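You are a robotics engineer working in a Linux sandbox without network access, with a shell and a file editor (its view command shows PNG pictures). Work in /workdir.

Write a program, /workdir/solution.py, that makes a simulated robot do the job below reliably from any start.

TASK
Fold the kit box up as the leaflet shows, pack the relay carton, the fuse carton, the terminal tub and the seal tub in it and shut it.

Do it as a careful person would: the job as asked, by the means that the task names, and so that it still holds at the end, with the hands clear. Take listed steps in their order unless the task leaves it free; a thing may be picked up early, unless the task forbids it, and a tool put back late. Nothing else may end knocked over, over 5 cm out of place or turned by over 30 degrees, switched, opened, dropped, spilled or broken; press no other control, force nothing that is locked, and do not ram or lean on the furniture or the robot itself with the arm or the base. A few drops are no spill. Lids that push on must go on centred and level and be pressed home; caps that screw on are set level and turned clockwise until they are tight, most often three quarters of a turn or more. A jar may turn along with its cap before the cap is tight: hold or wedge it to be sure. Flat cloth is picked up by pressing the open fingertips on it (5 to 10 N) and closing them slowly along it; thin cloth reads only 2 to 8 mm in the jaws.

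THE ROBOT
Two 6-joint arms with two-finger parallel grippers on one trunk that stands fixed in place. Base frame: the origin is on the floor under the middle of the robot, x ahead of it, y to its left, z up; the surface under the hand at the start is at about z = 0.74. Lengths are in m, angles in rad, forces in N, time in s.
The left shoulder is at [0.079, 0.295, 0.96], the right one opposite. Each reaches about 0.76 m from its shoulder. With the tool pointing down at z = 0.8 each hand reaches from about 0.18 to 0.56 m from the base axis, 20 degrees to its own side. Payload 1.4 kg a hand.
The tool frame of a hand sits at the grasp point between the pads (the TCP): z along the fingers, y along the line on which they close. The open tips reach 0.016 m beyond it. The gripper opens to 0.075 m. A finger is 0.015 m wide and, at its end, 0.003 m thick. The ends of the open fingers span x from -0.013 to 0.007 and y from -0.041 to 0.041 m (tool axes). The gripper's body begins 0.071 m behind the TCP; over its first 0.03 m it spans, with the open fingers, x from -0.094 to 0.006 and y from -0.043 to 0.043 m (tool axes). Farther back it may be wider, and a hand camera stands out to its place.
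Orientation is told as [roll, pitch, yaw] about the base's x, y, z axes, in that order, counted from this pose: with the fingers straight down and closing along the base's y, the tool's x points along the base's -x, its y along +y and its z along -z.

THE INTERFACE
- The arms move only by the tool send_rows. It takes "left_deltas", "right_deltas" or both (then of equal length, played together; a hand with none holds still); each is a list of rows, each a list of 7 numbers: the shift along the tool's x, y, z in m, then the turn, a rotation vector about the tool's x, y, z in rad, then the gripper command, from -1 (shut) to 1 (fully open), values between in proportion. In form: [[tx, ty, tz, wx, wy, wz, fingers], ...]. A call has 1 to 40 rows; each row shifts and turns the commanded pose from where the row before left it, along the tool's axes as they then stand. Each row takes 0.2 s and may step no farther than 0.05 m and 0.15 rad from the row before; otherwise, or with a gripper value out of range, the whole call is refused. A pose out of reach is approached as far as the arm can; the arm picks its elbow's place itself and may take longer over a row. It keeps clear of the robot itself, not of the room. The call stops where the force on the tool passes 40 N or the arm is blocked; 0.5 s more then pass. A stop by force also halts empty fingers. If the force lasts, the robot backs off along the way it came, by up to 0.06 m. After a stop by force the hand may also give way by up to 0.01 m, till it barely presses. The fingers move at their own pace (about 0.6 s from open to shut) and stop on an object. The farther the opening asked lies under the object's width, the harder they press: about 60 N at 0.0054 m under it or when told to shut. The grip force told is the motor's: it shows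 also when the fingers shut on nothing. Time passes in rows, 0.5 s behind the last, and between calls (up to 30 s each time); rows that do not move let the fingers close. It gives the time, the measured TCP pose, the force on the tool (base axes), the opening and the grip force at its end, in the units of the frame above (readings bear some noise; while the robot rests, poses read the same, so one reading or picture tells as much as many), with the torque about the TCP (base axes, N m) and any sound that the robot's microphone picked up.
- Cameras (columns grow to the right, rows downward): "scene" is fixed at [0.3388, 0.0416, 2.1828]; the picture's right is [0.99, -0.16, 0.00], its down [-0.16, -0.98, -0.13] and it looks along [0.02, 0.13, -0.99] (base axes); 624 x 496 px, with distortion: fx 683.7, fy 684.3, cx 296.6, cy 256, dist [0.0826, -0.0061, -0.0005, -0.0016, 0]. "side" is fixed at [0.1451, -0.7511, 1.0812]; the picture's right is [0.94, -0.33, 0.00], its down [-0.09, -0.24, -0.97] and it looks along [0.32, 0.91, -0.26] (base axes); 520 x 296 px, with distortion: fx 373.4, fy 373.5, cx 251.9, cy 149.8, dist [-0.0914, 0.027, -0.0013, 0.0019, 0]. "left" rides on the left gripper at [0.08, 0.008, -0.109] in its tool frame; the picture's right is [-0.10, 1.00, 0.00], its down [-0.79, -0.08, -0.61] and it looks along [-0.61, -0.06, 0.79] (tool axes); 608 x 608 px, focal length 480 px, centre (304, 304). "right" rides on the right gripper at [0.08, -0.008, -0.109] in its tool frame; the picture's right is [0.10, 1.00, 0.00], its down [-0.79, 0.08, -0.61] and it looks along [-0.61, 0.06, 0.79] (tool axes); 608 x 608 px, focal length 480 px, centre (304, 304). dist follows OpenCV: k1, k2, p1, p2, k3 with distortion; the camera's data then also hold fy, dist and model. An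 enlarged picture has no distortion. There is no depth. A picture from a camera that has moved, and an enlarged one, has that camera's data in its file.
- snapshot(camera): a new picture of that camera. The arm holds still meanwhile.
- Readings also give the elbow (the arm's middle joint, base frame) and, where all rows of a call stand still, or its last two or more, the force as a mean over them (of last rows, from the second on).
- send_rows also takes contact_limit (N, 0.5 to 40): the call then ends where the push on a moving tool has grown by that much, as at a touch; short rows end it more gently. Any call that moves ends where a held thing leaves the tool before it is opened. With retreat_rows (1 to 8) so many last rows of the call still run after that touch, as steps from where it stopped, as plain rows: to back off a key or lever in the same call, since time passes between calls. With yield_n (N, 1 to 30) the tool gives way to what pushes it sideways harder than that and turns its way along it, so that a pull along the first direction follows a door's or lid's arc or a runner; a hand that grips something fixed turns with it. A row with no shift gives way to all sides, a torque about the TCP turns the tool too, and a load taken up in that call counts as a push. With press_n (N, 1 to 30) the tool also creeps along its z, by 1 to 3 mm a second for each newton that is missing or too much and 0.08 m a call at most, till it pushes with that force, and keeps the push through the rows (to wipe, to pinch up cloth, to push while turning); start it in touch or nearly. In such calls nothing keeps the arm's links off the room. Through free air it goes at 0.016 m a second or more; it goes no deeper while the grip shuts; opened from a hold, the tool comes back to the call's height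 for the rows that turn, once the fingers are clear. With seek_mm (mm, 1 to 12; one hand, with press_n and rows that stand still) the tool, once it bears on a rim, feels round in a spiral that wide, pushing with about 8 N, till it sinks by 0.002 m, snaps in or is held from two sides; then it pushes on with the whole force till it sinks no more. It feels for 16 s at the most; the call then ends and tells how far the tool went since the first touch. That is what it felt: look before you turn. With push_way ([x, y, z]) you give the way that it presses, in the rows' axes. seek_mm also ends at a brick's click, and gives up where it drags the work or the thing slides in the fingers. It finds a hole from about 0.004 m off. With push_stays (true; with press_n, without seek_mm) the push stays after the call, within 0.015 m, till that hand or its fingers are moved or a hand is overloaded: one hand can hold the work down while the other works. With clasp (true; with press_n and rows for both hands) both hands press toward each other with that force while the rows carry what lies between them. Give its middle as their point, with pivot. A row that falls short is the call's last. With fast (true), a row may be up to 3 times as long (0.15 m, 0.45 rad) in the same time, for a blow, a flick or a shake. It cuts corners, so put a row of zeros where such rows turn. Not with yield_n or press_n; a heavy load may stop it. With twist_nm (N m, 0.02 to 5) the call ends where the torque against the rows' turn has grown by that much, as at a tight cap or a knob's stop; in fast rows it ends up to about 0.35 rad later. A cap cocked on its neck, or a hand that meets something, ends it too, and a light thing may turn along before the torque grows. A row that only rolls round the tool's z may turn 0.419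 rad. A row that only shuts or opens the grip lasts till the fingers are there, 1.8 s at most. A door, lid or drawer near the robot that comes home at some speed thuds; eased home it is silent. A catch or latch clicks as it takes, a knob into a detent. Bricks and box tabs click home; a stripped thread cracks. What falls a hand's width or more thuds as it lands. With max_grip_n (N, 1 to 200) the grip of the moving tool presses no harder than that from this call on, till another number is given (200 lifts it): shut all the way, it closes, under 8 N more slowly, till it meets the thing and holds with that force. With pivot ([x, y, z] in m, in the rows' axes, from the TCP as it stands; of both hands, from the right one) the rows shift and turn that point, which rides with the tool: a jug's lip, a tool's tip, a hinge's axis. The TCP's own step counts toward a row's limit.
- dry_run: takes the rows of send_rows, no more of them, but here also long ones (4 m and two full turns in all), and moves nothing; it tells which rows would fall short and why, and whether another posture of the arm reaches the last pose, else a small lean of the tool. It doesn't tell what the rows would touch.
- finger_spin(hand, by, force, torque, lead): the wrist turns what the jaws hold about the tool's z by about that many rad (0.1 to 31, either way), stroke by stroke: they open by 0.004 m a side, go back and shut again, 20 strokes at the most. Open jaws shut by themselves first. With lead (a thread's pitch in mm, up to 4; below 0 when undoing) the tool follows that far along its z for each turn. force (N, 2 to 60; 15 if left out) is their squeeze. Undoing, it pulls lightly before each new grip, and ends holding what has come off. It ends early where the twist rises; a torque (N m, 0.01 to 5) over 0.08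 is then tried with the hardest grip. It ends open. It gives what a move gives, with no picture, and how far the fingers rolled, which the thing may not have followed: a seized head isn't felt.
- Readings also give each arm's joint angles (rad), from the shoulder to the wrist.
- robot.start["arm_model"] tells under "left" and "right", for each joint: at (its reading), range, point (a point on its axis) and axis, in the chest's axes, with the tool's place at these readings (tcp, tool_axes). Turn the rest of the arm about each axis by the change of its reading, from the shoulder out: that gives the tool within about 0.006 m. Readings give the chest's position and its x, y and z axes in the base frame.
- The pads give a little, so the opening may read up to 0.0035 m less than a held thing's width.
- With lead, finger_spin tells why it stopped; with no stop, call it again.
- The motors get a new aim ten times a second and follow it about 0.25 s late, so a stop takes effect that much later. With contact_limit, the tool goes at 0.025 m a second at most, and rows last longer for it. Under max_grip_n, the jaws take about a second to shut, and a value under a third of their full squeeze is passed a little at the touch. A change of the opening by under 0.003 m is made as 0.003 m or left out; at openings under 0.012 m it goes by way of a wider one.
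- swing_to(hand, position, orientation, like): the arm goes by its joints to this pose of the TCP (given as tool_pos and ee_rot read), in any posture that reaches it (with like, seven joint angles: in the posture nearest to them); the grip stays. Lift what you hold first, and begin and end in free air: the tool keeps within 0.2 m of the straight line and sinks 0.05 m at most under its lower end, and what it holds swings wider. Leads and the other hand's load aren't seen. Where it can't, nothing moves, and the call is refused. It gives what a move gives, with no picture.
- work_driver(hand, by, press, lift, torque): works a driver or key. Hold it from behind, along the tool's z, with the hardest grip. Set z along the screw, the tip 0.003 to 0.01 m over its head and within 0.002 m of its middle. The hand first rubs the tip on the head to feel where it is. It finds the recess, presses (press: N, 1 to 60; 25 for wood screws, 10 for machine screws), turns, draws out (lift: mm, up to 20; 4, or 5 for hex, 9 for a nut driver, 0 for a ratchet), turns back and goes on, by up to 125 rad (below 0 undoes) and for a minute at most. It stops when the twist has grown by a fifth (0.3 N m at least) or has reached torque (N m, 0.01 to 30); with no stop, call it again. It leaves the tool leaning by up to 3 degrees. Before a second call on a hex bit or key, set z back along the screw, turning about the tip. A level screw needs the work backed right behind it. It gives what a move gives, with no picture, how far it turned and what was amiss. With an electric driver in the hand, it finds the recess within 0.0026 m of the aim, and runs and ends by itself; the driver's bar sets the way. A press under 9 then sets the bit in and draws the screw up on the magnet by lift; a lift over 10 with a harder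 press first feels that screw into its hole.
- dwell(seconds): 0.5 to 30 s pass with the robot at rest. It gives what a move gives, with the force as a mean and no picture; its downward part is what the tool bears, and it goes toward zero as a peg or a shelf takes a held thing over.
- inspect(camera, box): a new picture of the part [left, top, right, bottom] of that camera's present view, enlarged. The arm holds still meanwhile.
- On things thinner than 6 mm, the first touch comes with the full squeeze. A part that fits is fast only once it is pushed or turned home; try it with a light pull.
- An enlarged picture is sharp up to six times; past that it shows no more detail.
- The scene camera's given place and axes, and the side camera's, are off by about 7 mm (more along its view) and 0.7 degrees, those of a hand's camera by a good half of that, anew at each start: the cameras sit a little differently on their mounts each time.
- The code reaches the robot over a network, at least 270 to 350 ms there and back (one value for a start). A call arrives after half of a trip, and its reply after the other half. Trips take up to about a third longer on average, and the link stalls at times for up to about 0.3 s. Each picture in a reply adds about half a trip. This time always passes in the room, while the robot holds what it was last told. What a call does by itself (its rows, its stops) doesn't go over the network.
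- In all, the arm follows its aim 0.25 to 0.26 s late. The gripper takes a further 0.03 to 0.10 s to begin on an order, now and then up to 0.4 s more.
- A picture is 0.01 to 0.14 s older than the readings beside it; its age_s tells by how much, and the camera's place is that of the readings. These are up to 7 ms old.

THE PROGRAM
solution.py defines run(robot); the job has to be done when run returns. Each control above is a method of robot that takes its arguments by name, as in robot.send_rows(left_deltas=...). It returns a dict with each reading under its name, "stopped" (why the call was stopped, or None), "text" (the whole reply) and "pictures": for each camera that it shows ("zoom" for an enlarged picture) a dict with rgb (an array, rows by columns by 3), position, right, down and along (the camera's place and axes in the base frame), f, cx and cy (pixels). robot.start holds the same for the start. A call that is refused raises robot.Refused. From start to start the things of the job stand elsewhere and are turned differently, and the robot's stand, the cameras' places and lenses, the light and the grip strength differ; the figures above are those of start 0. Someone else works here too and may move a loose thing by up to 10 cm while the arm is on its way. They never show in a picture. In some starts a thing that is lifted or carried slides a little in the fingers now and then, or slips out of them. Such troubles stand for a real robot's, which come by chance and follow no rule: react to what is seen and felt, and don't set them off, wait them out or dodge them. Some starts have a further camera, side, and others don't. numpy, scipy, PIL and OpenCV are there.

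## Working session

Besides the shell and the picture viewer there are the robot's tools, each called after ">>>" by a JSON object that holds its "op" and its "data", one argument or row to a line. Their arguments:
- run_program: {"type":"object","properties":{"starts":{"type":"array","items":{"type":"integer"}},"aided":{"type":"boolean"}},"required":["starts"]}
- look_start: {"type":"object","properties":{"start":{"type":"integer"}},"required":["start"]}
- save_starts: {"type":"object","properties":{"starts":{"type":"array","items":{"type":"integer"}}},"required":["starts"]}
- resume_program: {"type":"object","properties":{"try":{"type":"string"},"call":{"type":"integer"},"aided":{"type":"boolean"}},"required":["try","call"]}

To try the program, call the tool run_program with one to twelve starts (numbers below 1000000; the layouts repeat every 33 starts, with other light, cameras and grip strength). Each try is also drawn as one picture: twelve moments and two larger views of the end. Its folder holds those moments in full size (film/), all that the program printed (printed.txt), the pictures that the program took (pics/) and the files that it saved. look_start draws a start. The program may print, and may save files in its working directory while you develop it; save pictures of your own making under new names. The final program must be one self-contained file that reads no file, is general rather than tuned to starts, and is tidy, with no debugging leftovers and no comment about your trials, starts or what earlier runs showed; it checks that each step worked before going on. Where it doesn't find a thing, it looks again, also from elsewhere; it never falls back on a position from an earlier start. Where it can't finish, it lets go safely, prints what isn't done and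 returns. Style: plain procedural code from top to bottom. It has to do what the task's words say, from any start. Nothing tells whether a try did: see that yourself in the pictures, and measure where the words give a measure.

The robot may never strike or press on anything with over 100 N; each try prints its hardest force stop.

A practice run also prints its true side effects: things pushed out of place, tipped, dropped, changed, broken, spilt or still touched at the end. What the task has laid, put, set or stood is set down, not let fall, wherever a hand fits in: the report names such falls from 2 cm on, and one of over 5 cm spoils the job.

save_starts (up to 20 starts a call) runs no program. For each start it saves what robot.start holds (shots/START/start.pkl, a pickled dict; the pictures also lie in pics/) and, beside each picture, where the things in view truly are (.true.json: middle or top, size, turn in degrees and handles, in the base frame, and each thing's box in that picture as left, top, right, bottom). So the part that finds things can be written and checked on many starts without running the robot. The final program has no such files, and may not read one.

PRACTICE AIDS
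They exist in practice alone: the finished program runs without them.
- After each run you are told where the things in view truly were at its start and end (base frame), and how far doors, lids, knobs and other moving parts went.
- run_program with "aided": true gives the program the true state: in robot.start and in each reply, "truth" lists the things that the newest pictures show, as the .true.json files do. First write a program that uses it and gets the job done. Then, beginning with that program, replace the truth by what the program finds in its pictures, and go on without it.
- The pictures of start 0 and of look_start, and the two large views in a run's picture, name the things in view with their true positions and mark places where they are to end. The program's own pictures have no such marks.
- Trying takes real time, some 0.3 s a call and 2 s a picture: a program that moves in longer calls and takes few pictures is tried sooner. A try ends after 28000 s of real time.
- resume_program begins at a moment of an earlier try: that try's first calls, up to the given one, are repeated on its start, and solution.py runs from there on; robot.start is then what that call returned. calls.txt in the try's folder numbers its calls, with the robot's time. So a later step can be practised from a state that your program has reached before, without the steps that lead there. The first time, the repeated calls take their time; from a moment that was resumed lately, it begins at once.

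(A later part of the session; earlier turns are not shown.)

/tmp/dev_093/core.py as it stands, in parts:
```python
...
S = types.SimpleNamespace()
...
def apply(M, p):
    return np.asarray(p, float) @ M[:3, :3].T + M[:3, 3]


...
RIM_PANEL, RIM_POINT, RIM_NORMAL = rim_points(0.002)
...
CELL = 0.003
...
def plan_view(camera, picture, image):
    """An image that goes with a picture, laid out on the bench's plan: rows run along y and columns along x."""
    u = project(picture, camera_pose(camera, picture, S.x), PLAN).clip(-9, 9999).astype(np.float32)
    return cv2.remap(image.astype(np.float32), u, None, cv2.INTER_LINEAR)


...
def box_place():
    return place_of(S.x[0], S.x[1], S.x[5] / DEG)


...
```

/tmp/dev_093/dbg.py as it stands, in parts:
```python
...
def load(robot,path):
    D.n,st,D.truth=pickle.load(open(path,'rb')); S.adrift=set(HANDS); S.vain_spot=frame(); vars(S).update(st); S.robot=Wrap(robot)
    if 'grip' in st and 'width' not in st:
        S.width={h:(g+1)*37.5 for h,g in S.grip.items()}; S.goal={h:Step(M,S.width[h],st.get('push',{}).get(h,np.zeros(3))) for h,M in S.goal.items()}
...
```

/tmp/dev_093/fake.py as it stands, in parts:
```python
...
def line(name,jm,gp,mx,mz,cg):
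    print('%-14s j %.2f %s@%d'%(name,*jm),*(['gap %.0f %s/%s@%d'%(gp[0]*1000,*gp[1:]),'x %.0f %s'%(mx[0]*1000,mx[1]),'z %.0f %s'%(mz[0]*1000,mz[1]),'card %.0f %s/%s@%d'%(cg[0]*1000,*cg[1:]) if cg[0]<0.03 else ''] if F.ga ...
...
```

>>> {"op": "run_program", "data": {
  "starts": [146,179,245,278,220,225,235,228],
  "aided": true
}}

```text
start 146: the program ran to its end; ended at 68 s after 37 calls; force stops 0; side effects: none; picture: runs/095_start146/film.png
truly, at the start (base frame, m): kit box middle [0.354, -0.181, 0.741], turned -135.0 degrees; relay carton middle [0.291, 0.042, 0.755], turned -63.0 degrees; kit box inside top [0.355, -0.182, 0.743], turned -135.0 degrees; fuse carton middle [0.31, 0.263, 0.75], turned 76.0 degrees; terminal tub middle [0.287, -0.4, 0.753], turned 173.0 degrees; seal tub middle [0.253, -0.337, 0.751], turned -109.0 degrees; kit box right side middle [0.278, -0.258, 0.741], turned to 0.0 degrees (shut 90.0, open 0.0); kit box right back ear middle [0.341, -0.319, 0.741], turned to 0.0 degrees (shut 90.0, open 0.0); kit box right front ear middle [0.214, -0.194, 0.741], turned to -0.0 degrees (shut 90.0, open 0.0); kit box back wall middle [0.417, -0.243, 0.741], turned to -0.0 degrees (shut 90.0, open 0.0); kit box right lid wing middle [0.409, -0.372, 0.741], turned to 0.0 degrees (shut 90.0, open 0.0); kit box front wall middle [0.291, -0.119, 0.741], turned to -0.0 degrees (shut 90.0, open 0.0); leaflet middle [0.558, 0.169, 0.873], turned -99.0 degrees; kit box wall top middle [0.273, -0.101, 0.741], turned to -0.0 degrees (shut 90.0, open 0.0); kit box inner wall middle [0.256, -0.084, 0.741], turned to 0.0 degrees (shut 90.0, open 0.0); kit box lid middle [0.476, -0.301, 0.741], turned to -0.0 degrees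 (shut 90.0, open 0.0)
truly, at the end (base frame, m): kit box middle [0.354, -0.181, 0.741], turned -135.0 degrees; relay carton middle [0.291, 0.042, 0.755], turned -63.0 degrees; kit box inside top [0.355, -0.182, 0.743], turned -135.0 degrees; fuse carton middle [0.31, 0.263, 0.75], turned 76.0 degrees; terminal tub middle [0.287, -0.4, 0.753], turned 173.0 degrees; seal tub middle [0.253, -0.337, 0.751], turned -109.0 degrees; kit box right side middle [0.278, -0.258, 0.741], turned to 0.0 degrees (shut 90.0, open 0.0); kit box right front ear middle [0.214, -0.194, 0.741], turned to -0.0 degrees (shut 90.0, open 0.0); kit box right back ear middle [0.341, -0.319, 0.741], turned to 0.0 degrees (shut 90.0, open 0.0); kit box right lid wing middle [0.409, -0.372, 0.741], turned to 0.0 degrees (shut 90.0, open 0.0); kit box front wall middle [0.291, -0.119, 0.741], turned to -0.0 degrees (shut 90.0, open 0.0); kit box back wall middle [0.417, -0.243, 0.741], turned to -0.0 degrees (shut 90.0, open 0.0); kit box wall top middle [0.273, -0.101, 0.741], turned to -0.0 degrees (shut 90.0, open 0.0); kit box inner wall middle [0.256, -0.084, 0.741], turned to 0.0 degrees (shut 90.0, open 0.0); kit box lid middle [0.476, -0.301, 0.741], turned to -0.0 degrees (shut 90.0, open 0.0); kit box left side middle [0.43, -0.104, 0.741], turned to 0.0 degrees (shut 90.0, open 0.0)
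truly, parts that move: kit box right side turns from 90 (shut) to 0 (open) degrees: 0 at the start, 0 to 0 on the way, 0 at the end; kit box right back ear turns from 90 (shut) to 0 (open) degrees: 0 at the start, 0 to 0 on the way, 0 at the end; kit box right front ear turns from 90 (shut) to 0 (open) degrees: -0 at the start, -0 to -0 on the way, -0 at the end; kit box back wall turns from 90 (shut) to 0 (open) degrees: -0 at the start, -0 to -0 on the way, -0 at the end; kit box right lid wing turns from 90 (shut) to 0 (open) degrees: 0 at the start, 0 to 0 on the way, 0 at the end; kit box front wall turns from 90 (shut) to 0 (open) degrees: -0 at the start, -0 to -0 on the way, -0 at the end; kit box wall top turns from 90 (shut) to 0 (open) degrees: -0 at the start, -0 to -0 on the way, -0 at the end; kit box inner wall turns from 90 (shut) to 0 (open) degrees: 0 at the start, 0 to 0 on the way, 0 at the end
UNFINISHED the blank could not be brought within reach

start 179: the program ran to its end; ended at 68 s after 37 calls; force stops 0; side effects: none; picture: runs/095_start179/film.png
truly, at the start (base frame, m): kit box middle [0.354, -0.181, 0.741], turned -135.0 degrees; relay carton middle [0.291, 0.042, 0.755], turned -63.0 degrees; kit box inside top [0.355, -0.182, 0.743], turned -135.0 degrees; fuse carton middle [0.31, 0.263, 0.75], turned 76.0 degrees; terminal tub middle [0.287, -0.4, 0.753], turned 173.0 degrees; seal tub middle [0.253, -0.337, 0.751], turned -109.0 degrees; kit box right side middle [0.278, -0.258, 0.741], turned to 0.0 degrees (shut 90.0, open 0.0); kit box right back ear middle [0.341, -0.319, 0.741], turned to 0.0 degrees (shut 90.0, open 0.0); kit box inner wall middle [0.256, -0.084, 0.741], turned to 0.0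 degrees (shut 90.0, open 0.0); kit box left front ear middle [0.365, -0.04, 0.741], turned to -0.0 degrees (shut 90.0, open 0.0); kit box wall top middle [0.273, -0.101, 0.741], turned to -0.0 degrees (shut 90.0, open 0.0); kit box front wall middle [0.291, -0.119, 0.741], turned to -0.0 degrees (shut 90.0, open 0.0); kit box right front ear middle [0.214, -0.194, 0.741], turned to -0.0 degrees (shut 90.0, open 0.0); kit box right lid wing middle [0.409, -0.372, 0.741], turned to 0.0 degrees (shut 90.0, open 0.0); kit box back wall middle [0.417, -0.243, 0.741], turned to -0.0 degrees (shut 90.0, open 0.0); kit box left side middle [0.43, -0.104, 0.741], turned to 0.0 degrees (shut 90.0, open 0.0)
truly, at the end (base frame, m): kit box middle [0.354, -0.181, 0.741], turned -135.0 degrees; relay carton middle [0.291, 0.042, 0.755], turned -63.0 degrees; kit box inside top [0.355, -0.182, 0.743], turned -135.0 degrees; fuse carton middle [0.31, 0.263, 0.75], turned 76.0 degrees; terminal tub middle [0.287, -0.4, 0.753], turned 173.0 degrees; seal tub middle [0.253, -0.337, 0.751], turned -109.0 degrees; kit box right side middle [0.278, -0.258, 0.741], turned to 0.0 degrees (shut 90.0, open 0.0); kit box right front ear middle [0.214, -0.194, 0.741], turned to -0.0 degrees (shut 90.0, open 0.0); kit box right back ear middle [0.341, -0.319, 0.741], turned to 0.0 degrees (shut 90.0, open 0.0); kit box front wall middle [0.291, -0.119, 0.741], turned to -0.0 degrees (shut 90.0, open 0.0); kit box right lid wing middle [0.409, -0.372, 0.741], turned to 0.0 degrees (shut 90.0, open 0.0); kit box wall top middle [0.273, -0.101, 0.741], turned to -0.0 degrees (shut 90.0, open 0.0); kit box back wall middle [0.417, -0.243, 0.741], turned to -0.0 degrees (shut 90.0, open 0.0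); kit box inner wall middle [0.256, -0.084, 0.741], turned to 0.0 degrees (shut 90.0, open 0.0); kit box lid middle [0.476, -0.301, 0.741], turned to -0.0 degrees (shut 90.0, open 0.0); kit box left side middle [0.43, -0.104, 0.741], turned to 0.0 degrees (shut 90.0, open 0.0)
truly, parts that move: kit box right side turns from 90 (shut) to 0 (open) degrees: 0 at the start, 0 to 0 on the way, 0 at the end; kit box right back ear turns from 90 (shut) to 0 (open) degrees: 0 at the start, 0 to 0 on the way, 0 at the end; kit box inner wall turns from 90 (shut) to 0 (open) degrees: 0 at the start, 0 to 0 on the way, 0 at the end; kit box left front ear turns from 90 (shut) to 0 (open) degrees: -0 at the start, -0 to -0 on the way, -0 at the end; kit box wall top turns from 90 (shut) to 0 (open) degrees: -0 at the start, -0 to -0 on the way, -0 at the end; kit box front wall turns from 90 (shut) to 0 (open) degrees: -0 at the start, -0 to -0 on the way, -0 at the end; kit box right front ear turns from 90 (shut) to 0 (open) degrees: -0 at the start, -0 to -0 on the way, -0 at the end; kit box right lid wing turns from 90 (shut) to 0 (open) degrees: 0 at the start, 0 to 0 on the way, 0 at the end
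UNFINISHED the blank could not be brought within reach

start 245: the program ran to its end; ended at 64 s after 37 calls; force stops 0; side effects: none; picture: runs/095_start245/film.png
truly, at the start (base frame, m): kit box middle [0.354, -0.181, 0.741], turned -135.0 degrees; relay carton middle [0.291, 0.042, 0.755], turned -63.0 degrees; kit box inside top [0.355, -0.182, 0.743], turned -135.0 degrees; fuse carton middle [0.31, 0.263, 0.75], turned 76.0 degrees; terminal tub middle [0.287, -0.4, 0.753], turned 173.0 degrees; seal tub middle [0.253, -0.337, 0.751], turned -109.0 degrees; kit box right lid wing middle [0.409, -0.373, 0.741], turned to 0.0 degrees (shut 90.0, open 0.0); kit box inner wall middle [0.256, -0.084, 0.741], turned to 0.0 degrees (shut 90.0, open 0.0); kit box left front ear middle [0.365, -0.04, 0.741], turned to -0.0 degrees (shut 90.0, open 0.0); kit box right back ear middle [0.341, -0.319, 0.741], turned to 0.0 degrees (shut 90.0, open 0.0); kit box wall top middle [0.273, -0.101, 0.741], turned to -0.0 degrees (shut 90.0, open 0.0); kit box front wall middle [0.291, -0.119, 0.741], turned to -0.0 degrees (shut 90.0, open 0.0); kit box right side middle [0.278, -0.258, 0.741], turned to 0.0 degrees (shut 90.0, open 0.0); kit box lid middle [0.476, -0.301, 0.741], turned to -0.0 degrees (shut 90.0, open 0.0); kit box left side middle [0.43, -0.104, 0.741], turned to 0.0 degrees (shut 90.0, open 0.0); kit box back wall middle [0.417, -0.243, 0.741], turned to -0.0 degrees (shut 90.0, open 0.0)
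truly, at the end (base frame, m): kit box middle [0.354, -0.181, 0.741], turned -135.0 degrees; relay carton middle [0.291, 0.042, 0.755], turned -63.0 degrees; kit box inside top [0.355, -0.182, 0.743], turned -135.0 degrees; fuse carton middle [0.31, 0.263, 0.75], turned 76.0 degrees; terminal tub middle [0.287, -0.4, 0.753], turned 173.0 degrees; seal tub middle [0.253, -0.337, 0.751], turned -109.0 degrees; kit box right side middle [0.278, -0.258, 0.741], turned to 0.0 degrees (shut 90.0, open 0.0); kit box right front ear middle [0.214, -0.194, 0.741], turned to -0.0 degrees (shut 90.0, open 0.0); kit box right back ear middle [0.341, -0.319, 0.741], turned to 0.0 degrees (shut 90.0, open 0.0); kit box front wall middle [0.291, -0.119, 0.741], turned to -0.0 degrees (shut 90.0, open 0.0); kit box wall top middle [0.273, -0.101, 0.741], turned to -0.0 degrees (shut 90.0, open 0.0); kit box right lid wing middle [0.409, -0.373, 0.741], turned to 0.0 degrees (shut 90.0, open 0.0); kit box back wall middle [0.417, -0.243, 0.741], turned to -0.0 degrees (shut 90.0, open 0.0); kit box inner wall middle [0.256, -0.084, 0.741], turned to 0.0 degrees (shut 90.0, open 0.0); kit box lid middle [0.476, -0.301, 0.741], turned to -0.0 degrees (shut 90.0, open 0.0); kit box left side middle [0.43, -0.104, 0.741], turned to 0.0 degrees (shut 90.0, open 0.0)
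truly, parts that move: kit box right lid wing turns from 90 (shut) to 0 (open) degrees: 0 at the start, 0 to 0 on the way, 0 at the end; kit box inner wall turns from 90 (shut) to 0 (open) degrees: 0 at the start, 0 to 0 on the way, 0 at the end; kit box left front ear turns from 90 (shut) to 0 (open) degrees: -0 at the start, -0 to -0 on the way, -0 at the end; kit box right back ear turns from 90 (shut) to 0 (open) degrees: 0 at the start, 0 to 0 on the way, 0 at the end; kit box wall top turns from 90 (shut) to 0 (open) degrees: -0 at the start, -0 to -0 on the way, -0 at the end; kit box front wall turns from 90 (shut) to 0 (open) degrees: -0 at the start, -0 to -0 on the way, -0 at the end; kit box right side turns from 90 (shut) to 0 (open) degrees: 0 at the start, 0 to 0 on the way, 0 at the end; kit box lid turns from 90 (shut) to 0 (open) degrees: -0 at the start, -0 to -0 on the way, -0 at the end
UNFINISHED the blank could not be brought within reach

start 278: the program ran to its end; ended at 66 s after 37 calls; force stops 0; side effects: none; picture: runs/095_start278/film.png
truly, at the start (base frame, m): kit box middle [0.354, -0.181, 0.741], turned -135.0 degrees; relay carton middle [0.291, 0.042, 0.755], turned -63.0 degrees; kit box inside top [0.355, -0.182, 0.743], turned -135.0 degrees; fuse carton middle [0.31, 0.263, 0.75], turned 76.0 degrees; terminal tub middle [0.287, -0.4, 0.753], turned 173.0 degrees; seal tub middle [0.253, -0.337, 0.751], turned -109.0 degrees; kit box right back ear middle [0.341, -0.319, 0.741], turned to 0.0 degrees (shut 90.0, open 0.0); kit box inner wall middle [0.256, -0.084, 0.741], turned to 0.0 degrees (shut 90.0, open 0.0); kit box right lid wing middle [0.409, -0.373, 0.741], turned to 0.0 degrees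 (shut 90.0, open 0.0); kit box wall top middle [0.273, -0.101, 0.741], turned to -0.0 degrees (shut 90.0, open 0.0); kit box left front ear middle [0.365, -0.04, 0.741], turned to -0.0 degrees (shut 90.0, open 0.0); kit box front wall middle [0.291, -0.119, 0.741], turned to -0.0 degrees (shut 90.0, open 0.0); kit box right side middle [0.278, -0.258, 0.741], turned to 0.0 degrees (shut 90.0, open 0.0); kit box back wall middle [0.417, -0.243, 0.741], turned to -0.0 degrees (shut 90.0, open 0.0); kit box lid middle [0.476, -0.301, 0.741], turned to -0.0 degrees (shut 90.0, open 0.0); kit box left side middle [0.43, -0.104, 0.741], turned to 0.0 degrees (shut 90.0, open 0.0)
truly, at the end (base frame, m): kit box middle [0.354, -0.181, 0.741], turned -135.0 degrees; relay carton middle [0.291, 0.042, 0.755], turned -63.0 degrees; kit box inside top [0.355, -0.182, 0.743], turned -135.0 degrees; fuse carton middle [0.31, 0.263, 0.75], turned 76.0 degrees; terminal tub middle [0.287, -0.4, 0.753], turned 173.0 degrees; seal tub middle [0.253, -0.337, 0.751], turned -109.0 degrees; kit box right side middle [0.278, -0.258, 0.741], turned to 0.0 degrees (shut 90.0, open 0.0); kit box right front ear middle [0.214, -0.194, 0.741], turned to -0.0 degrees (shut 90.0, open 0.0); kit box right back ear middle [0.341, -0.319, 0.741], turned to 0.0 degrees (shut 90.0, open 0.0); kit box front wall middle [0.291, -0.119, 0.741], turned to -0.0 degrees (shut 90.0, open 0.0); kit box wall top middle [0.273, -0.101, 0.741], turned to -0.0 degrees (shut 90.0, open 0.0); kit box right lid wing middle [0.409, -0.373, 0.741], turned to 0.0 degrees (shut 90.0, open 0.0); kit box back wall middle [0.417, -0.243, 0.741], turned to -0.0 degrees (shut 90.0, open 0.0); kit box inner wall middle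 [0.256, -0.084, 0.741], turned to 0.0 degrees (shut 90.0, open 0.0); kit box lid middle [0.476, -0.301, 0.741], turned to -0.0 degrees (shut 90.0, open 0.0); kit box left side middle [0.43, -0.104, 0.741], turned to 0.0 degrees (shut 90.0, open 0.0)
truly, parts that move: kit box right back ear turns from 90 (shut) to 0 (open) degrees: 0 at the start, 0 to 0 on the way, 0 at the end; kit box inner wall turns from 90 (shut) to 0 (open) degrees: 0 at the start, 0 to 0 on the way, 0 at the end; kit box right lid wing turns from 90 (shut) to 0 (open) degrees: 0 at the start, 0 to 0 on the way, 0 at the end; kit box wall top turns from 90 (shut) to 0 (open) degrees: -0 at the start, -0 to -0 on the way, -0 at the end; kit box left front ear turns from 90 (shut) to 0 (open) degrees: -0 at the start, -0 to -0 on the way, -0 at the end; kit box front wall turns from 90 (shut) to 0 (open) degrees: -0 at the start, -0 to -0 on the way, -0 at the end; kit box right side turns from 90 (shut) to 0 (open) degrees: 0 at the start, 0 to 0 on the way, 0 at the end; kit box back wall turns from 90 (shut) to 0 (open) degrees: -0 at the start, -0 to -0 on the way, -0 at the end
UNFINISHED the blank could not be brought within reach

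start 220: the program ran to its end; ended at 1223 s after 540 calls; force stops 0; side effects: none; picture: runs/095_start220/film.png
truly, at the start (base frame, m): kit box middle [0.318, -0.168, 0.741], turned -92.0 degrees; relay carton middle [0.382, 0.103, 0.755], turned -36.0 degrees; kit box inside top [0.32, -0.168, 0.743], turned -92.0 degrees; fuse carton middle [0.232, 0.05, 0.75], turned -104.0 degrees; terminal tub middle [0.25, -0.416, 0.753], turned 47.0 degrees; seal tub middle [0.489, -0.402, 0.751], turned -142.0 degrees; kit box left front ear middle [0.231, -0.058, 0.741], turned to -0.0 degrees (shut 90.0, open 0.0); kit box left side middle [0.321, -0.06, 0.741], turned to 0.0 degrees (shut 90.0, open 0.0); kit box left back ear middle [0.409, -0.062, 0.741], turned to 0.0 degrees (shut 90.0, open 0.0); kit box right front ear middle [0.225, -0.273, 0.741], turned to -0.0 degrees (shut 90.0, open 0.0); kit box right side middle [0.315, -0.276, 0.741], turned to 0.0 degrees (shut 90.0, open 0.0); kit box front wall middle [0.23, -0.166, 0.741], turned to -0.0 degrees (shut 90.0, open 0.0); kit box wall top middle [0.205, -0.165, 0.741], turned to -0.0 degrees (shut 90.0, open 0.0); kit box inner wall middle [0.181, -0.164, 0.741], turned to 0.0 degrees (shut 90.0, open 0.0); kit box right back ear middle [0.403, -0.278, 0.741], turned to 0.0 degrees (shut 90.0, open 0.0); kit box back wall middle [0.407, -0.17, 0.741], turned to -0.0 degrees (shut 90.0, open 0.0)
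truly, at the end (base frame, m): kit box middle [0.376, -0.133, 0.741], turned -94.0 degrees; relay carton middle [0.4, -0.096, 0.758], turned -93.0 degrees; kit box inside top [0.377, -0.133, 0.743], turned -94.0 degrees; fuse carton middle [0.353, -0.096, 0.753], turned 86.0 degrees; terminal tub middle [0.392, -0.181, 0.756], turned -162.0 degrees; seal tub middle [0.351, -0.15, 0.754], turned 134.0 degrees; kit box right front ear middle [0.309, -0.188, 0.763], turned to 89.5 degrees (shut 90.0, open 0.0); kit box right side middle [0.37, -0.219, 0.763], turned to 89.1 degrees (shut 90.0, open 0.0); kit box right lid wing middle [0.375, -0.213, 0.769], turned to 94.4 degrees (shut 90.0, open 0.0); kit box wall top middle [0.312, -0.129, 0.785], turned to 79.7 degrees (shut 90.0, open 0.0); kit box front wall middle [0.309, -0.128, 0.763], turned to 89.4 degrees (shut 90.0, open 0.0); kit box lid flap middle [0.32, -0.129, 0.767], turned to 86.6 degrees (shut 90.0, open 0.0); kit box inner wall middle [0.316, -0.129, 0.765], turned to 99.2 degrees (shut 90.0, open 0.0); kit box lid middle [0.383, -0.133, 0.785], turned to 92.9 degrees (shut 90.0, open 0.0); kit box right back ear middle [0.435, -0.199, 0.763], turned to 89.6 degrees (shut 90.0, open 0.0); kit box left front ear middle [0.316, -0.069, 0.763], turned to 89.5 degrees (shut 90.0, open 0.0)
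truly, parts that move: kit box left front ear turns from 90 (shut) to 0 (open) degrees: -0 at the start, -18 to 142.2 on the way, 89.5 at the end; kit box left side turns from 90 (shut) to 0 (open) degrees: 0 at the start, -0.1 to 142.4 on the way, 89.1 at the end; kit box left back ear turns from 90 (shut) to 0 (open) degrees: 0 at the start, -18 to 152.5 on the way, 89.5 at the end; kit box right front ear turns from 90 (shut) to 0 (open) degrees: -0 at the start, -23.6 to 145.4 on the way, 89.5 at the end; kit box right side turns from 90 (shut) to 0 (open) degrees: 0 at the start, 0 to 144.4 on the way, 89.1 at the end; kit box front wall turns from 90 (shut) to 0 (open) degrees: -0 at the start, -0 to 90.9 on the way, 89.4 at the end; kit box wall top turns from 90 (shut) to 0 (open) degrees: -0 at the start, -0 to 97.9 on the way, 79.7 at the end; kit box inner wall turns from 90 (shut) to 0 (open) degrees: 0 at the start, 0 to 109.7 on the way, 99.2 at the end
done  | rside=89 rfe=90 lfe=90 rbe=90 front=89 top=80 inner=99 lid=93 rwing=94 flap=87 (376 -133 741 y-94 t0)

start 225: the program ran to its end; ended at 1263 s after 545 calls; force stops 0; side effects: none; picture: runs/095_start225/film.png
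truly, at the start (base frame, m): kit box middle [0.465, -0.22, 0.741], turned -90.0 degrees; relay carton middle [0.461, 0.196, 0.755], turned -62.0 degrees; kit box inside top [0.467, -0.22, 0.743], turned -90.0 degrees; fuse carton middle [0.349, 0.018, 0.75], turned -109.0 degrees; terminal tub middle [0.41, -0.431, 0.753], turned 106.0 degrees; seal tub middle [0.274, -0.354, 0.751], turned -154.0 degrees; kit box right front ear middle [0.375, -0.329, 0.741], turned to -0.0 degrees (shut 90.0, open 0.0); kit box inner wall middle [0.327, -0.221, 0.741], turned to 0.0 degrees (shut 90.0, open 0.0); kit box wall top middle [0.352, -0.221, 0.741], turned to -0.0 degrees (shut 90.0, open 0.0); kit box front wall middle [0.377, -0.221, 0.741], turned to -0.0 degrees (shut 90.0, open 0.0); kit box right side middle [0.466, -0.328, 0.741], turned to 0.0 degrees (shut 90.0, open 0.0); kit box left front ear middle [0.374, -0.113, 0.741], turned to -0.0 degrees (shut 90.0, open 0.0); kit box right back ear middle [0.553, -0.328, 0.741], turned to 0.0 degrees (shut 90.0, open 0.0); kit box left side middle [0.465, -0.112, 0.741], turned to 0.0 degrees (shut 90.0, open 0.0); kit box back wall middle [0.553, -0.22, 0.741], turned to -0.0 degrees (shut 90.0, open 0.0); kit box left back ear middle [0.552, -0.112, 0.741], turned to 0.0 degrees (shut 90.0, open 0.0)
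truly, at the end (base frame, m): kit box middle [0.381, 0.005, 0.741], turned -94.0 degrees; relay carton middle [0.404, 0.04, 0.758], turned -94.0 degrees; kit box inside top [0.383, 0.004, 0.743], turned -94.0 degrees; fuse carton middle [0.358, 0.041, 0.753], turned -94.0 degrees; terminal tub middle [0.398, -0.046, 0.756], turned 42.0 degrees; seal tub middle [0.355, -0.016, 0.754], turned 106.0 degrees; kit box left front ear middle [0.322, 0.068, 0.763], turned to 89.5 degrees (shut 90.0, open 0.0); kit box right front ear middle [0.314, -0.051, 0.763], turned to 89.5 degrees (shut 90.0, open 0.0); kit box right side middle [0.375, -0.082, 0.763], turned to 89.0 degrees (shut 90.0, open 0.0); kit box right lid wing middle [0.38, -0.076, 0.769], turned to 96.6 degrees (shut 90.0, open 0.0); kit box left side middle [0.387, 0.091, 0.763], turned to 89.0 degrees (shut 90.0, open 0.0); kit box left lid wing middle [0.391, 0.085, 0.769], turned to 94.4 degrees (shut 90.0, open 0.0); kit box wall top middle [0.318, 0.009, 0.785], turned to 79.4 degrees (shut 90.0, open 0.0); kit box front wall middle [0.314, 0.009, 0.763], turned to 89.4 degrees (shut 90.0, open 0.0); kit box lid flap middle [0.326, 0.008, 0.769], turned to 87.0 degrees (shut 90.0, open 0.0); kit box inner wall middle [0.321, 0.009, 0.765], turned to 99.5 degrees (shut 90.0, open 0.0)
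truly, parts that move: kit box right front ear turns from 90 (shut) to 0 (open) degrees: -0 at the start, -22.9 to 147.4 on the way, 89.5 at the end; kit box inner wall turns from 90 (shut) to 0 (open) degrees: 0 at the start, 0 to 110.4 on the way, 99.5 at the end; kit box wall top turns from 90 (shut) to 0 (open) degrees: -0 at the start, -0 to 98.5 on the way, 79.4 at the end; kit box front wall turns from 90 (shut) to 0 (open) degrees: -0 at the start, -0 to 91.3 on the way, 89.4 at the end; kit box right side turns from 90 (shut) to 0 (open) degrees: 0 at the start, 0 to 144.1 on the way, 89 at the end; kit box left front ear turns from 90 (shut) to 0 (open) degrees: -0 at the start, -14 to 146.3 on the way, 89.5 at the end; kit box right back ear turns from 90 (shut) to 0 (open) degrees: 0 at the start, -22.9 to 156.7 on the way, 89.4 at the end; kit box left side turns from 90 (shut) to 0 (open) degrees: 0 at the start, 0 to 141 on the way, 89 at the end
done  | rside=89 lside=89 rfe=90 lfe=90 front=89 top=79 inner=100 rwing=97 lwing=94 flap=87 (381 5 741 y-94 t0)

start 235: the program ran to its end; ended at 1268 s after 524 calls; force stops 0; side effects: none; picture: runs/095_start235/film.png
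truly, at the start (base frame, m): kit box middle [0.365, -0.086, 0.741], turned -95.0 degrees; relay carton middle [0.383, 0.11, 0.755], turned 104.0 degrees; kit box inside top [0.367, -0.086, 0.743], turned -95.0 degrees; fuse carton middle [0.391, 0.246, 0.75], turned 31.0 degrees; terminal tub middle [0.304, -0.295, 0.753], turned 93.0 degrees; seal tub middle [0.492, -0.377, 0.751], turned -161.0 degrees; kit box left front ear middle [0.285, 0.03, 0.741], turned to -0.0 degrees (shut 90.0, open 0.0); kit box left side middle [0.375, 0.022, 0.741], turned to 0.0 degrees (shut 90.0, open 0.0); kit box right side middle [0.355, -0.193, 0.741], turned to 0.0 degrees (shut 90.0, open 0.0); kit box right front ear middle [0.265, -0.185, 0.741], turned to -0.0 degrees (shut 90.0, open 0.0); kit box right back ear middle [0.442, -0.201, 0.741], turned to 0.0 degrees (shut 90.0, open 0.0); kit box left back ear middle [0.463, 0.014, 0.741], turned to 0.0 degrees (shut 90.0, open 0.0); kit box front wall middle [0.277, -0.077, 0.741], turned to -0.0 degrees (shut 90.0, open 0.0); kit box wall top middle [0.253, -0.075, 0.741], turned to -0.0 degrees (shut 90.0, open 0.0); kit box inner wall middle [0.228, -0.073, 0.741], turned to -0.0 degrees (shut 90.0, open 0.0); kit box back wall middle [0.453, -0.094, 0.741], turned to -0.0 degrees (shut 90.0, open 0.0)
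truly, at the end (base frame, m): kit box middle [0.387, 0.003, 0.741], turned -93.0 degrees; relay carton middle [0.412, 0.041, 0.758], turned 87.0 degrees; kit box inside top [0.389, 0.003, 0.743], turned -93.0 degrees; fuse carton middle [0.366, 0.043, 0.753], turned -94.0 degrees; terminal tub middle [0.405, -0.043, 0.756], turned 25.0 degrees; seal tub middle [0.363, -0.019, 0.754], turned 114.0 degrees; kit box left front ear middle [0.327, 0.066, 0.763], turned to 89.5 degrees (shut 90.0, open 0.0); kit box right front ear middle [0.32, -0.053, 0.763], turned to 89.5 degrees (shut 90.0, open 0.0); kit box right side middle [0.382, -0.084, 0.763], turned to 89.0 degrees (shut 90.0, open 0.0); kit box right lid wing middle [0.387, -0.078, 0.769], turned to 95.7 degrees (shut 90.0, open 0.0); kit box left side middle [0.392, 0.09, 0.763], turned to 89.0 degrees (shut 90.0, open 0.0); kit box left lid wing middle [0.396, 0.082, 0.769], turned to 97.8 degrees (shut 90.0, open 0.0); kit box wall top middle [0.324, 0.007, 0.785], turned to 79.8 degrees (shut 90.0, open 0.0); kit box front wall middle [0.32, 0.007, 0.763], turned to 89.4 degrees (shut 90.0, open 0.0); kit box inner wall middle [0.327, 0.007, 0.765], turned to 99.1 degrees (shut 90.0, open 0.0); kit box lid flap middle [0.332, 0.006, 0.768], turned to 86.9 degrees (shut 90.0, open 0.0)
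truly, parts that move: kit box left front ear turns from 90 (shut) to 0 (open) degrees: -0 at the start, -19.3 to 144.1 on the way, 89.5 at the end; kit box left side turns from 90 (shut) to 0 (open) degrees: 0 at the start, -0.1 to 142.9 on the way, 89 at the end; kit box right side turns from 90 (shut) to 0 (open) degrees: 0 at the start, 0 to 145.6 on the way, 89 at the end; kit box right front ear turns from 90 (shut) to 0 (open) degrees: -0 at the start, -27 to 144.7 on the way, 89.5 at the end; kit box right back ear turns from 90 (shut) to 0 (open) degrees: 0 at the start, -26.9 to 155.3 on the way, 89.3 at the end; kit box left back ear turns from 90 (shut) to 0 (open) degrees: 0 at the start, -19.3 to 157.7 on the way, 89.3 at the end; kit box front wall turns from 90 (shut) to 0 (open) degrees: -0 at the start, -0 to 91.2 on the way, 89.4 at the end; kit box wall top turns from 90 (shut) to 0 (open) degrees: -0 at the start, -0 to 97.9 on the way, 79.8 at the end
done  | rside=89 lside=89 rfe=90 lfe=90 front=89 top=80 inner=99 rwing=96 lwing=98 flap=87 (387 3 741 y-93 t0)

start 228: the program ran to its end; ended at 1223 s after 520 calls; force stops 0; side effects: none; picture: runs/095_start228/film.png
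truly, at the start (base frame, m): kit box middle [0.37, -0.126, 0.741], turned -115.0 degrees; relay carton middle [0.413, 0.096, 0.755], turned 112.0 degrees; kit box inside top [0.372, -0.127, 0.743], turned -115.0 degrees; fuse carton middle [0.271, 0.19, 0.75], turned -34.0 degrees; terminal tub middle [0.326, -0.334, 0.753], turned -169.0 degrees; seal tub middle [0.354, -0.423, 0.751], turned -105.0 degrees; kit box right side middle [0.324, -0.224, 0.741], turned to 0.0 degrees (shut 90.0, open 0.0); kit box right back ear middle [0.403, -0.261, 0.741], turned to 0.0 degrees (shut 90.0, open 0.0); kit box left front ear middle [0.335, 0.01, 0.741], turned to -0.0 degrees (shut 90.0, open 0.0); kit box inner wall middle [0.246, -0.067, 0.741], turned to 0.0 degrees (shut 90.0, open 0.0); kit box wall top middle [0.268, -0.078, 0.741], turned to -0.0 degrees (shut 90.0, open 0.0); kit box front wall middle [0.291, -0.088, 0.741], turned to -0.0 degrees (shut 90.0, open 0.0); kit box right front ear middle [0.243, -0.185, 0.741], turned to -0.0 degrees (shut 90.0, open 0.0); kit box right lid wing middle [0.486, -0.289, 0.741], turned to 0.0 degrees (shut 90.0, open 0.0); kit box left side middle [0.417, -0.028, 0.741], turned to 0.0 degrees (shut 90.0, open 0.0); kit box back wall middle [0.45, -0.164, 0.741], turned to -0.0 degrees (shut 90.0, open 0.0)
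truly, at the end (base frame, m): kit box middle [0.375, 0.003, 0.741], turned -93.0 degrees; relay carton middle [0.399, 0.039, 0.758], turned 89.0 degrees; kit box inside top [0.377, 0.003, 0.743], turned -93.0 degrees; fuse carton middle [0.352, 0.04, 0.753], turned -93.0 degrees; terminal tub middle [0.393, -0.043, 0.756], turned 6.0 degrees; seal tub middle [0.351, -0.015, 0.754], turned -174.0 degrees; kit box left front ear middle [0.314, 0.065, 0.763], turned to 89.5 degrees (shut 90.0, open 0.0); kit box right front ear middle [0.309, -0.054, 0.763], turned to 89.5 degrees (shut 90.0, open 0.0); kit box right side middle [0.371, -0.084, 0.763], turned to 89.1 degrees (shut 90.0, open 0.0); kit box left side middle [0.379, 0.09, 0.763], turned to 89.1 degrees (shut 90.0, open 0.0); kit box right lid wing middle [0.376, -0.077, 0.769], turned to 97.4 degrees (shut 90.0, open 0.0); kit box left lid wing middle [0.383, 0.083, 0.769], turned to 94.7 degrees (shut 90.0, open 0.0); kit box wall top middle [0.312, 0.006, 0.785], turned to 79.5 degrees (shut 90.0, open 0.0); kit box front wall middle [0.308, 0.006, 0.763], turned to 89.4 degrees (shut 90.0, open 0.0); kit box inner wall middle [0.315, 0.006, 0.765], turned to 99.4 degrees (shut 90.0, open 0.0); kit box lid flap middle [0.32, 0.005, 0.767], turned to 86.6 degrees (shut 90.0, open 0.0)
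truly, parts that move: kit box right side turns from 90 (shut) to 0 (open) degrees: 0 at the start, -0.1 to 146 on the way, 89.1 at the end; kit box right back ear turns from 90 (shut) to 0 (open) degrees: 0 at the start, -27.9 to 156.2 on the way, 89.5 at the end; kit box left front ear turns from 90 (shut) to 0 (open) degrees: -0 at the start, -14.7 to 147.9 on the way, 89.5 at the end; kit box inner wall turns from 90 (shut) to 0 (open) degrees: 0 at the start, 0 to 110.5 on the way, 99.4 at the end; kit box wall top turns from 90 (shut) to 0 (open) degrees: -0 at the start, -0 to 98 on the way, 79.5 at the end; kit box front wall turns from 90 (shut) to 0 (open) degrees: -0 at the start, -0 to 91.7 on the way, 89.4 at the end; kit box right front ear turns from 90 (shut) to 0 (open) degrees: -0 at the start, -27.9 to 143 on the way, 89.5 at the end; kit box right lid wing turns from 90 (shut) to 0 (open) degrees: 0 at the start, 0 to 166.5 on the way, 97.4 at the end
done  | rside=89 lside=89 rfe=90 lfe=90 front=89 top=80 inner=99 rwing=97 lwing=95 flap=87 (375 3 741 y-93 t0)
```

```bash
cd /workdir; tools/sum.sh 095; tail -12 runs/095_start146/log.txt | cut -c1-200; ls runs/095_start146; sed -n 1,120p dev/dbg.py | grep -n "def load" -A14; cat > /tmp/p14.py <<'E'
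import sys; sys.path.insert(0,'/workdir/dev'); sys.path.insert(0,'/workdir/tools')
import pickle, numpy as np
for r in (146,179,245,278):
    d=pickle.load(open('/workdir/runs/095_start%d/ck_look_round.pkl'%r,'rb')); st=d[1]
    x=st['x']; s=st['stand']; print(r,np.round(x[:2]*1000),round(np.degrees(x[5])),np.round(s[:2,3]*1000),round(np.degrees(np.arctan2(s[1,0],s[0,0]))),st['edge'], np.round(x[26+6:26+12],3), np.round(x[59+6:59+12],3))
E
python /tmp/p14.py
```

```text
== start146 UNFINISHED the blank could not be brought within reach 
== start179 UNFINISHED the blank could not be brought within reach 
== start220 c6/6 Rright Rleft Tleft Tright roll mv Rfront Rlid mv mv W shut mv 
== start225 c9/9 Rright Rleft Tleft Tright roll mv Rfront Rlid mv mv W shut 
== start228 c4/4 Rright Rleft Tleft Tright roll mv Rfront Rlid mv W shut 
== start235 c5/5 c5/5 Rright Rleft Tleft Tright roll mv Rfront Rlid mv W shut 
== start245 UNFINISHED the blank could not be brought within reach 
== start278 UNFINISHED the blank could not be brought within reach 
[26] look right True fit 0.84 n418 r5 c0 [ 0.3 -1.2 -0. ] box [ 341.9 -176.3] -134.7 (354 -181 741 y-135 t0) 
[27] travel R[195.3  -7.1 179.8] e[ 0.5 -0.4 -0.2] F[1 0 1] w75 |  (354 -181 741 y-135 t0)
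[28] look scene True fit 0.92 n605 r18 c0 box [ 342.2 -177.2] -134.7 (354 -181 741 y-135 t0) 
[29] STAGE look_round  |  (354 -181 741 y-135 t0)
[29] CHECKPOINT look_round call 29 clock 52.8 real 96
[29] UNFINISHED the blank could not be brought within reach
[30] release L[-244.6 -443.1  180.5] e[ 0.1 -0.1  0. ] F[-1  2  1] w75 |  (354 -181 741 y-135 t0)
[31] release R[195.4  -7.5 180. ] e[ 0.1 -0.3  0.4] F[0 2 1] w75 |  (354 -181 741 y-135 t0)
[33] release L[-244.9 -443.2  216. ] e[-0.4  0.   0.6] F[ 1  0 -3] w75 |  (354 -181 741 y-135 t0)
[35] release R[195.2  -8.7 215.1] e[-0.4 -0.9  0.2] F[ 1  0 -2] w75 |  (354 -181 741 y-135 t0)
[36] travel L[-245.9 -444.9  177.6] e[ 0.4 -1.1 -2.4] F[0 1 2] w75 |  (354 -181 741 y-135 t0)
[37] travel R[194.1  -8.9 178.3] e[-0.3 -1.3 -1.7] F[0 1 1] w75 |  (354 -181 741 y-135 t0)
calls.txt
ck_look_round.pkl
film
film.png
lag.pkl
log.txt
ov
pics
printed.txt
solution.py
67:def load(robot,path):
68-    D.n,st,D.truth=pickle.load(open(path,'rb')); S.adrift=set(HANDS); S.vain_spot=frame(); vars(S).update(st); S.robot=Wrap(robot)
69-    if 'grip' in st and 'width' not in st:
70-        S.width={h:(g+1)*37.5 for h,g in S.grip.items()}; S.goal={h:Step(M,S.width[h],st.get('push',{}).get(h,np.zeros(3))) for h,M in S.goal.items()}
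71-def use_truth(doubt=1.0):
72-    for n,a in tang().items(): expect(n,a,doubt)
73-def lean_of(h):
74-    z=-inbox(h)[:3,2]; return np.array([np.arctan2(z[0],z[2]),np.arctan2(z[1],z[2])])/DEG
75-def status(hands=HANDS):
76-    B=inv(at(0,0,0,np.eye(3)))
77-    return ' '.join('%s%s e%s F%s w%.0f'%(h[0].upper(),inbox(h)[:3,3]*1000,(inbox(h)[:3,3]-(B@S.goal[h].pose)[:3,3])*1000 if h in S.goal else '',(rz(S.x[5]).T@np.array(S.now[h+'_wrist_force'])).round().astype(int),S.now[h+'_gripper_width']*1000) for h in hands)+' | '+' '.join('%s=%.0f'%kv for kv in tang().items() if abs(kv[1])>=1)+' '+tboxs()
78-def tboxs():
79-    b=tbox(); return '(%.0f %.0f %.0f y%.0f t%.0f)'%(*(np.array(b[0])*1000),b[1],b[2]) if b else ''
80-_follow=core.follow
81-def follow_(paths,*a,**kw):
--
106:def load_ov(robot,run,n):
107-    """state as it was just before look n of a run; resume at call n"""
108-    import glob
109-    load(robot,sorted(glob.glob('/workdir/runs/%s/ck_*.pkl'%run))[0])
110-    camera,p,a,_,st,seen=pickle.load(open('/workdir/runs/%s/ov/%03d.pkl'%(run,n),'rb'))
111-    vars(S).update(st); D.n=n; D.seen=seen; D.truth.update(seen)
112:def load_lag(robot,run,ck,n):
113-    """estimator from an earlier checkpoint, commanded poses as they were at call n"""
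114-    load(robot,'/workdir/runs/%s/ck_%s.pkl'%(run,ck)); f=open('/workdir/runs/%s/lag.pkl'%run,'rb')
115-    while True:
116-        k,aim,q,r=pickle.load(f)
117-        if k>n: break
118-        last=aim,q,r
119-    S.aim,S.q,r=last; S.now=dict(S.now,**r); S.goal={}; S.adrift=set(); D.n=n
120-    S.width={h:(0 if r[h+'_gripper_width']<0.003 else r[h+'_gripper_width']*1000) for h in HANDS}
146 [ 342. -177.] -135 [415. -28.] -10 0.1935 [-0.002 -0.001 -0.001  0.016 -0.025  0.032] [ 0.003 -0.004 -0.001  0.03   0.02  -0.037]
179 [ 345. -181.] -135 [419. -24.] -10 0.1965 [ 0.     0.001 -0.005  0.016 -0.017  0.036] [ 0.006  0.001 -0.008  0.036  0.02  -0.04 ]
245 [ 350. -183.] -135 [422. -28.] -10 0.2025 [ 0.002 -0.001 -0.005  0.015 -0.017  0.035] [ 0.007 -0.005 -0.003  0.031  0.025 -0.031]
278 [ 352. -189.] -135 [423. -45.] -10 0.2025 [-0.005 -0.    -0.005  0.012 -0.022  0.033] [-0.002 -0.007 -0.007  0.034  0.019 -0.041]
```

```bash
cd /workdir; sed -n 545,612p dev/core.py; cat tools/fitpose.py | head -30; ls runs/095_start146/pics | head -50; cat tools/surveytest.py
```

```text
    if best[2] > 0.4:
        S.x, S.P = best[:2]
    return best[2] > 0.4


def take(camera):
    reply = S.robot.snapshot(camera=camera)
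    note(reply)
    return reply['pictures'][camera]


def take_close(centre, radius):
    """An enlarged picture from the scene camera of the place about a point."""
    whole = S.scene
    C = camera_pose('scene', whole, S.x)
    u = project(whole, C, np.asarray(centre, float))
    half = radius * whole['f'] / np.linalg.norm(centre - C[:3, 3])
    size = np.array(whole['rgb'].shape[1::-1])
    half = np.minimum(half * size / size.min(), size / 2)
    u = np.clip(u, half, size - half)
    reply = S.robot.inspect(camera='scene', box=[int(v) for v in np.r_[u - half, u + half]])
    note(reply)
    return reply['pictures']['zoom']


CELL = 0.003
PLAN = np.stack([*np.meshgrid(np.arange(-80, 360) * CELL, np.arange(-220, 220) * CELL), np.full((440, 440), TABLE)], -1)


def plan_view(camera, picture, image):
    """An image that goes with a picture, laid out on the bench's plan: rows run along y and columns along x."""
    u = project(picture, camera_pose(camera, picture, S.x), PLAN).clip(-9, 9999).astype(np.float32)
    return cv2.remap(image.astype(np.float32), u, None, cv2.INTER_LINEAR)


def free_spots(camera, picture):
    """Points of the bench about which the picture shows it bare."""
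    bench = (plan_view(camera, picture, bench_mask(*hues(camera, picture)[1:])) > 0.5).astype(np.uint8)
    room = cv2.distanceTransform(cv2.medianBlur(bench, 3), cv2.DIST_L2, 5) * CELL
    return PLAN[::6, ::6][room[::6, ::6] > 0.036]


def survey(picture):
    """Find the bench's front edge and the foot of the leaflet's stand."""
    _, red, blue, light = hues('scene', picture)
    X = PLAN

    def plan(mask):
        return (plan_view('scene', picture, mask) > 0.5).astype(np.uint8)
    share = plan(bench_mask(red, blue, light) & (light > 0.65))[20:-20].mean(0)
    rise = np.convolve(np.minimum(share, 0.6 * share.max()), [1] * 13 + [-1] * 13, 'same') * (abs(X[0, :, 0] - 0.23) < 0.22)
    S.edge = X[0, rise.argmax(), 0] - CELL / 2
    pale = plan((abs(red - 0.05) < 0.14) & (blue > -0.25) & (light > 1.0)) * ((X[..., 0] > 0.38) & (abs(X[..., 1]) < 0.45))
    pale = cv2.morphologyEx(cv2.morphologyEx(pale, cv2.MORPH_CLOSE, np.ones((3, 3))), cv2.MORPH_OPEN, np.ones((3, 3)))
    count, labels, stats, _ = cv2.connectedComponentsWithStats(pale)
    if count > 1 and stats[1:, cv2.CC_STAT_AREA].max() > 700:
        board = X[labels == 1 + stats[1:, cv2.CC_STAT_AREA].argmax()]
        turns = np.arange(-40, 41) * DEG
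        depths = [board @ rz(turn)[:, 0] for turn in turns]
        R = rz(turns[np.argmax([(depth < depth.min() + 0.012).sum() for depth in depths])])
        behind, along = (board @ R)[:, :2].T
        S.stand = frame(R, R @ [behind.min(), along[behind < behind.min() + 0.035].min(), TABLE])


def stand_gaps(points):
    """How far points are from the leaflet's stand, whose board leans back from its foot."""
    behind, along, up = apply(inv(S.stand), points).T
    return np.hypot(np.maximum(-along, 0), np.maximum(0.45 * up - 0.89 * behind, 0))
import sys; sys.path.insert(0,'/workdir/dev')
from core import *
import pickle
REC=pickle.load(open('view/rec.pkl','rb')); LAY=pickle.load(open('view/layouts.pkl','rb'))
def vik(hand,M):
    R6=M[...,:3,:3]@DOWN; w=M[...,:3,3]-R6@WRIST_TO_TCP-SHOULDER[hand]; q1=np.arctan2(w[...,1],w[...,0]); c,s=np.cos(q1)[...,None],np.sin(q1)[...,None]
    L0=c*R6[...,0,:]+s*R6[...,1,:]; L1=-s*R6[...,0,:]+c*R6[...,1,:]; L2=R6[...,2,:]
    pitch,side,roll=np.arctan2(L0[...,2],L2[...,2]),np.arcsin(np.clip(L1[...,2],-1,1)),-np.arctan2(L1[...,0],L1[...,1])
    x,z=np.hypot(w[...,0],w[...,1])-0.02+0.074*np.sin(pitch),w[...,2]+0.074*np.cos(pitch); d=np.hypot(x,z)
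    q2=np.arctan2(x,z)-np.arccos(np.clip((UPPER**2+d*d-FORE**2)/(2*UPPER*d),-1,1)); el=np.arccos(np.clip((UPPER**2+FORE**2-d*d)/(2*UPPER*FORE),-1,1))
    q3=np.pi-el-np.arctan2(0.245,0.06); q=np.stack([q1,q2,q3,pitch-q2-q3,side,roll],-1)
    m=np.minimum(q-Q_LOW,Q_HIGH-q); m[...,2]=np.minimum(m[...,2],q3+1.08-20*np.maximum(d-UPPER-FORE,0)); return m
def parts(w): return np.vstack(gripper_parts(w*MM))
CLOUD={ph:np.vstack([apply(M@inv(TIP),parts(w)) for n,h,M,w,f in rows]) for ph,rows in REC.items()}
def B(x,y,yaw): return frame(rz(yaw*DEG),[x,y,TABLE])
def room(ph,x,y,yaw,full=False):
    best=(9,)
    for h in HANDS:
        rows=[r for r in REC[ph] if r[1]==h]; m=vik(h,B(x,y,yaw)@np.array([r[2] for r in rows])@inv(TIP)); i,j=np.unravel_index(m.argmin(),m.shape); best=min(best,(m[i,j],h[0]+str(j+1),rows[i][0]))
    return best if full else best[0]
def gap(stand,P):
    behind,along,up=apply(inv(stand),P).T; a,b=-along,0.45*up-0.89*behind
    return np.where((a<0)&(b<0),np.maximum(a,b),np.hypot(np.maximum(a,0),np.maximum(b,0))).min()
FLAT=np.vstack([np.c_[o,np.zeros(len(o))] for o in OUTLINES])
def body(P): return np.hypot(np.maximum(P[:,0]-0.16,0),np.maximum(P[:,2]-0.87,0)).min()
if __name__=='__main__':
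    grid=[(x,y,yaw) for x in np.arange(0.31,0.48,0.01) for y in np.arange(-0.2,0.07,0.02) for yaw in range(-125,-79,5)]
    R={ph:np.array([room(ph,*g) for g in grid]) for ph in REC}; BD={ph:np.array([body(apply(B(*g),CLOUD[ph])) for g in grid]) for ph in REC}
    pickle.dump((grid,R,BD),open('view/grid.pkl','wb'))
    for ph in REC:
000_left.json
000_left.png
000_right.json
000_right.png
000_scene.json
000_scene.png
000_side.json
000_side.png
004_scene.json
004_scene.png
005_scene.json
005_scene.png
006_zoom.json
006_zoom.png
008_left.json
008_left.png
010_left.json
010_left.png
012_left.json
012_left.png
013_left.json
013_left.png
016_left.json
016_left.png
018_left.json
018_left.png
022_right.json
022_right.png
023_right.json
023_right.png
026_right.json
026_right.png
027_right.json
027_right.png
030_right.json
030_right.png
032_right.json
032_right.png
035_zoom.json
035_zoom.png
036_scene.json
036_scene.png
import sys; sys.path.insert(0,'/workdir/dev')
from survey import *
import pickle,json
tiles=[];out={}
for s in range(33):
    st=pickle.load(open(f'shots/{s}/start.pkl','rb')); begin(types.SimpleNamespace(start=st)); p=st['pictures']['scene']; survey(p)
    u,X=plan_view('scene',p,TABLE,(0.55,0.15),0.45,0.004); im=cv2.remap(p['rgb'][:,:,::-1],u,None,cv2.INTER_LINEAR)
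    px=lambda v:(int((v[0]-0.1)/.004),int((v[1]+0.3)/.004))
    cv2.line(im,px((S.edge,-.35)),px((S.edge,.65)),(0,0,255))
    for e in ((0.15,0,0),(0,0.42,0)): cv2.line(im,px(S.stand[:3,3]),px(apply(S.stand,e)),(255,0,0))
    im=im.transpose(1,0,2)[::-1,::-1].copy(); cv2.putText(im,'%d e%.0f (%.0f %.0f)'%(s,S.edge*1000,*S.stand[:2,3]*1000),(2,220),0,.5,(0,255,255)); tiles.append(im)
    things={t['name']:t for t in json.load(open(f'shots/{s}/pics/000_scene.true.json'))['things']}
    for c in ('left','right','side'):
        try:
            for t in json.load(open(f'shots/{s}/pics/000_{c}.true.json'))['things']: things.setdefault(t['name'],t)
        except FileNotFoundError: pass
    out[s]=dict(edge=S.edge,stand=S.stand,things=things,hands={h:S.aim[h] for h in HANDS})
pickle.dump(out,open('view/layouts.pkl','wb'))
tiles+=[tiles[0]*0]*2
cv2.imwrite('view/a.jpg',np.vstack([np.hstack(tiles[i:i+7]) for i in range(0,35,7)]))
```

```bash
cd /workdir; cat > /tmp/sv.py <<'E'
import sys; sys.path.insert(0,'/workdir/dev'); sys.path.insert(0,'/workdir/tools')
from core import *
import pickle, json
tiles=[]
for r in (146,278):
    d=pickle.load(open('/workdir/runs/095_start%d/ck_look_round.pkl'%r,'rb')); vars(S).update(d[1])
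    import glob
    f=sorted(glob.glob('/workdir/runs/095_start%d/pics/*_scene.png'%r))[-1]
    p=dict(S.scene); p['rgb']=cv2.imread(f)[:,:,::-1].copy()
    im=plan_view('scene',p,p['rgb'][:,:,::-1]).astype(np.uint8)
    k=4
    im=cv2.resize(im,None,fx=k,fy=k,interpolation=cv2.INTER_CUBIC)
    px=lambda v:(int((v[0]/CELL+80.5)*k),int((v[1]/CELL+220.5)*k))
    for e in ((0.15,0,0),(0,0.42,0)): cv2.line(im,px(S.stand[:3,3]),px(apply(S.stand,e)),(255,0,0))
    for q in apply(box_place(),RIM_POINT[::3]): cv2.circle(im,px(q),1,(0,0,255))
    a=px((0.25,-0.2)); b=px((0.7,0.3))
    tiles.append(im[a[1]:b[1],a[0]:b[0]])
cv2.imwrite('view/a.jpg',np.hstack(tiles))
E
python /tmp/sv.py
```

```text
(no output)
```

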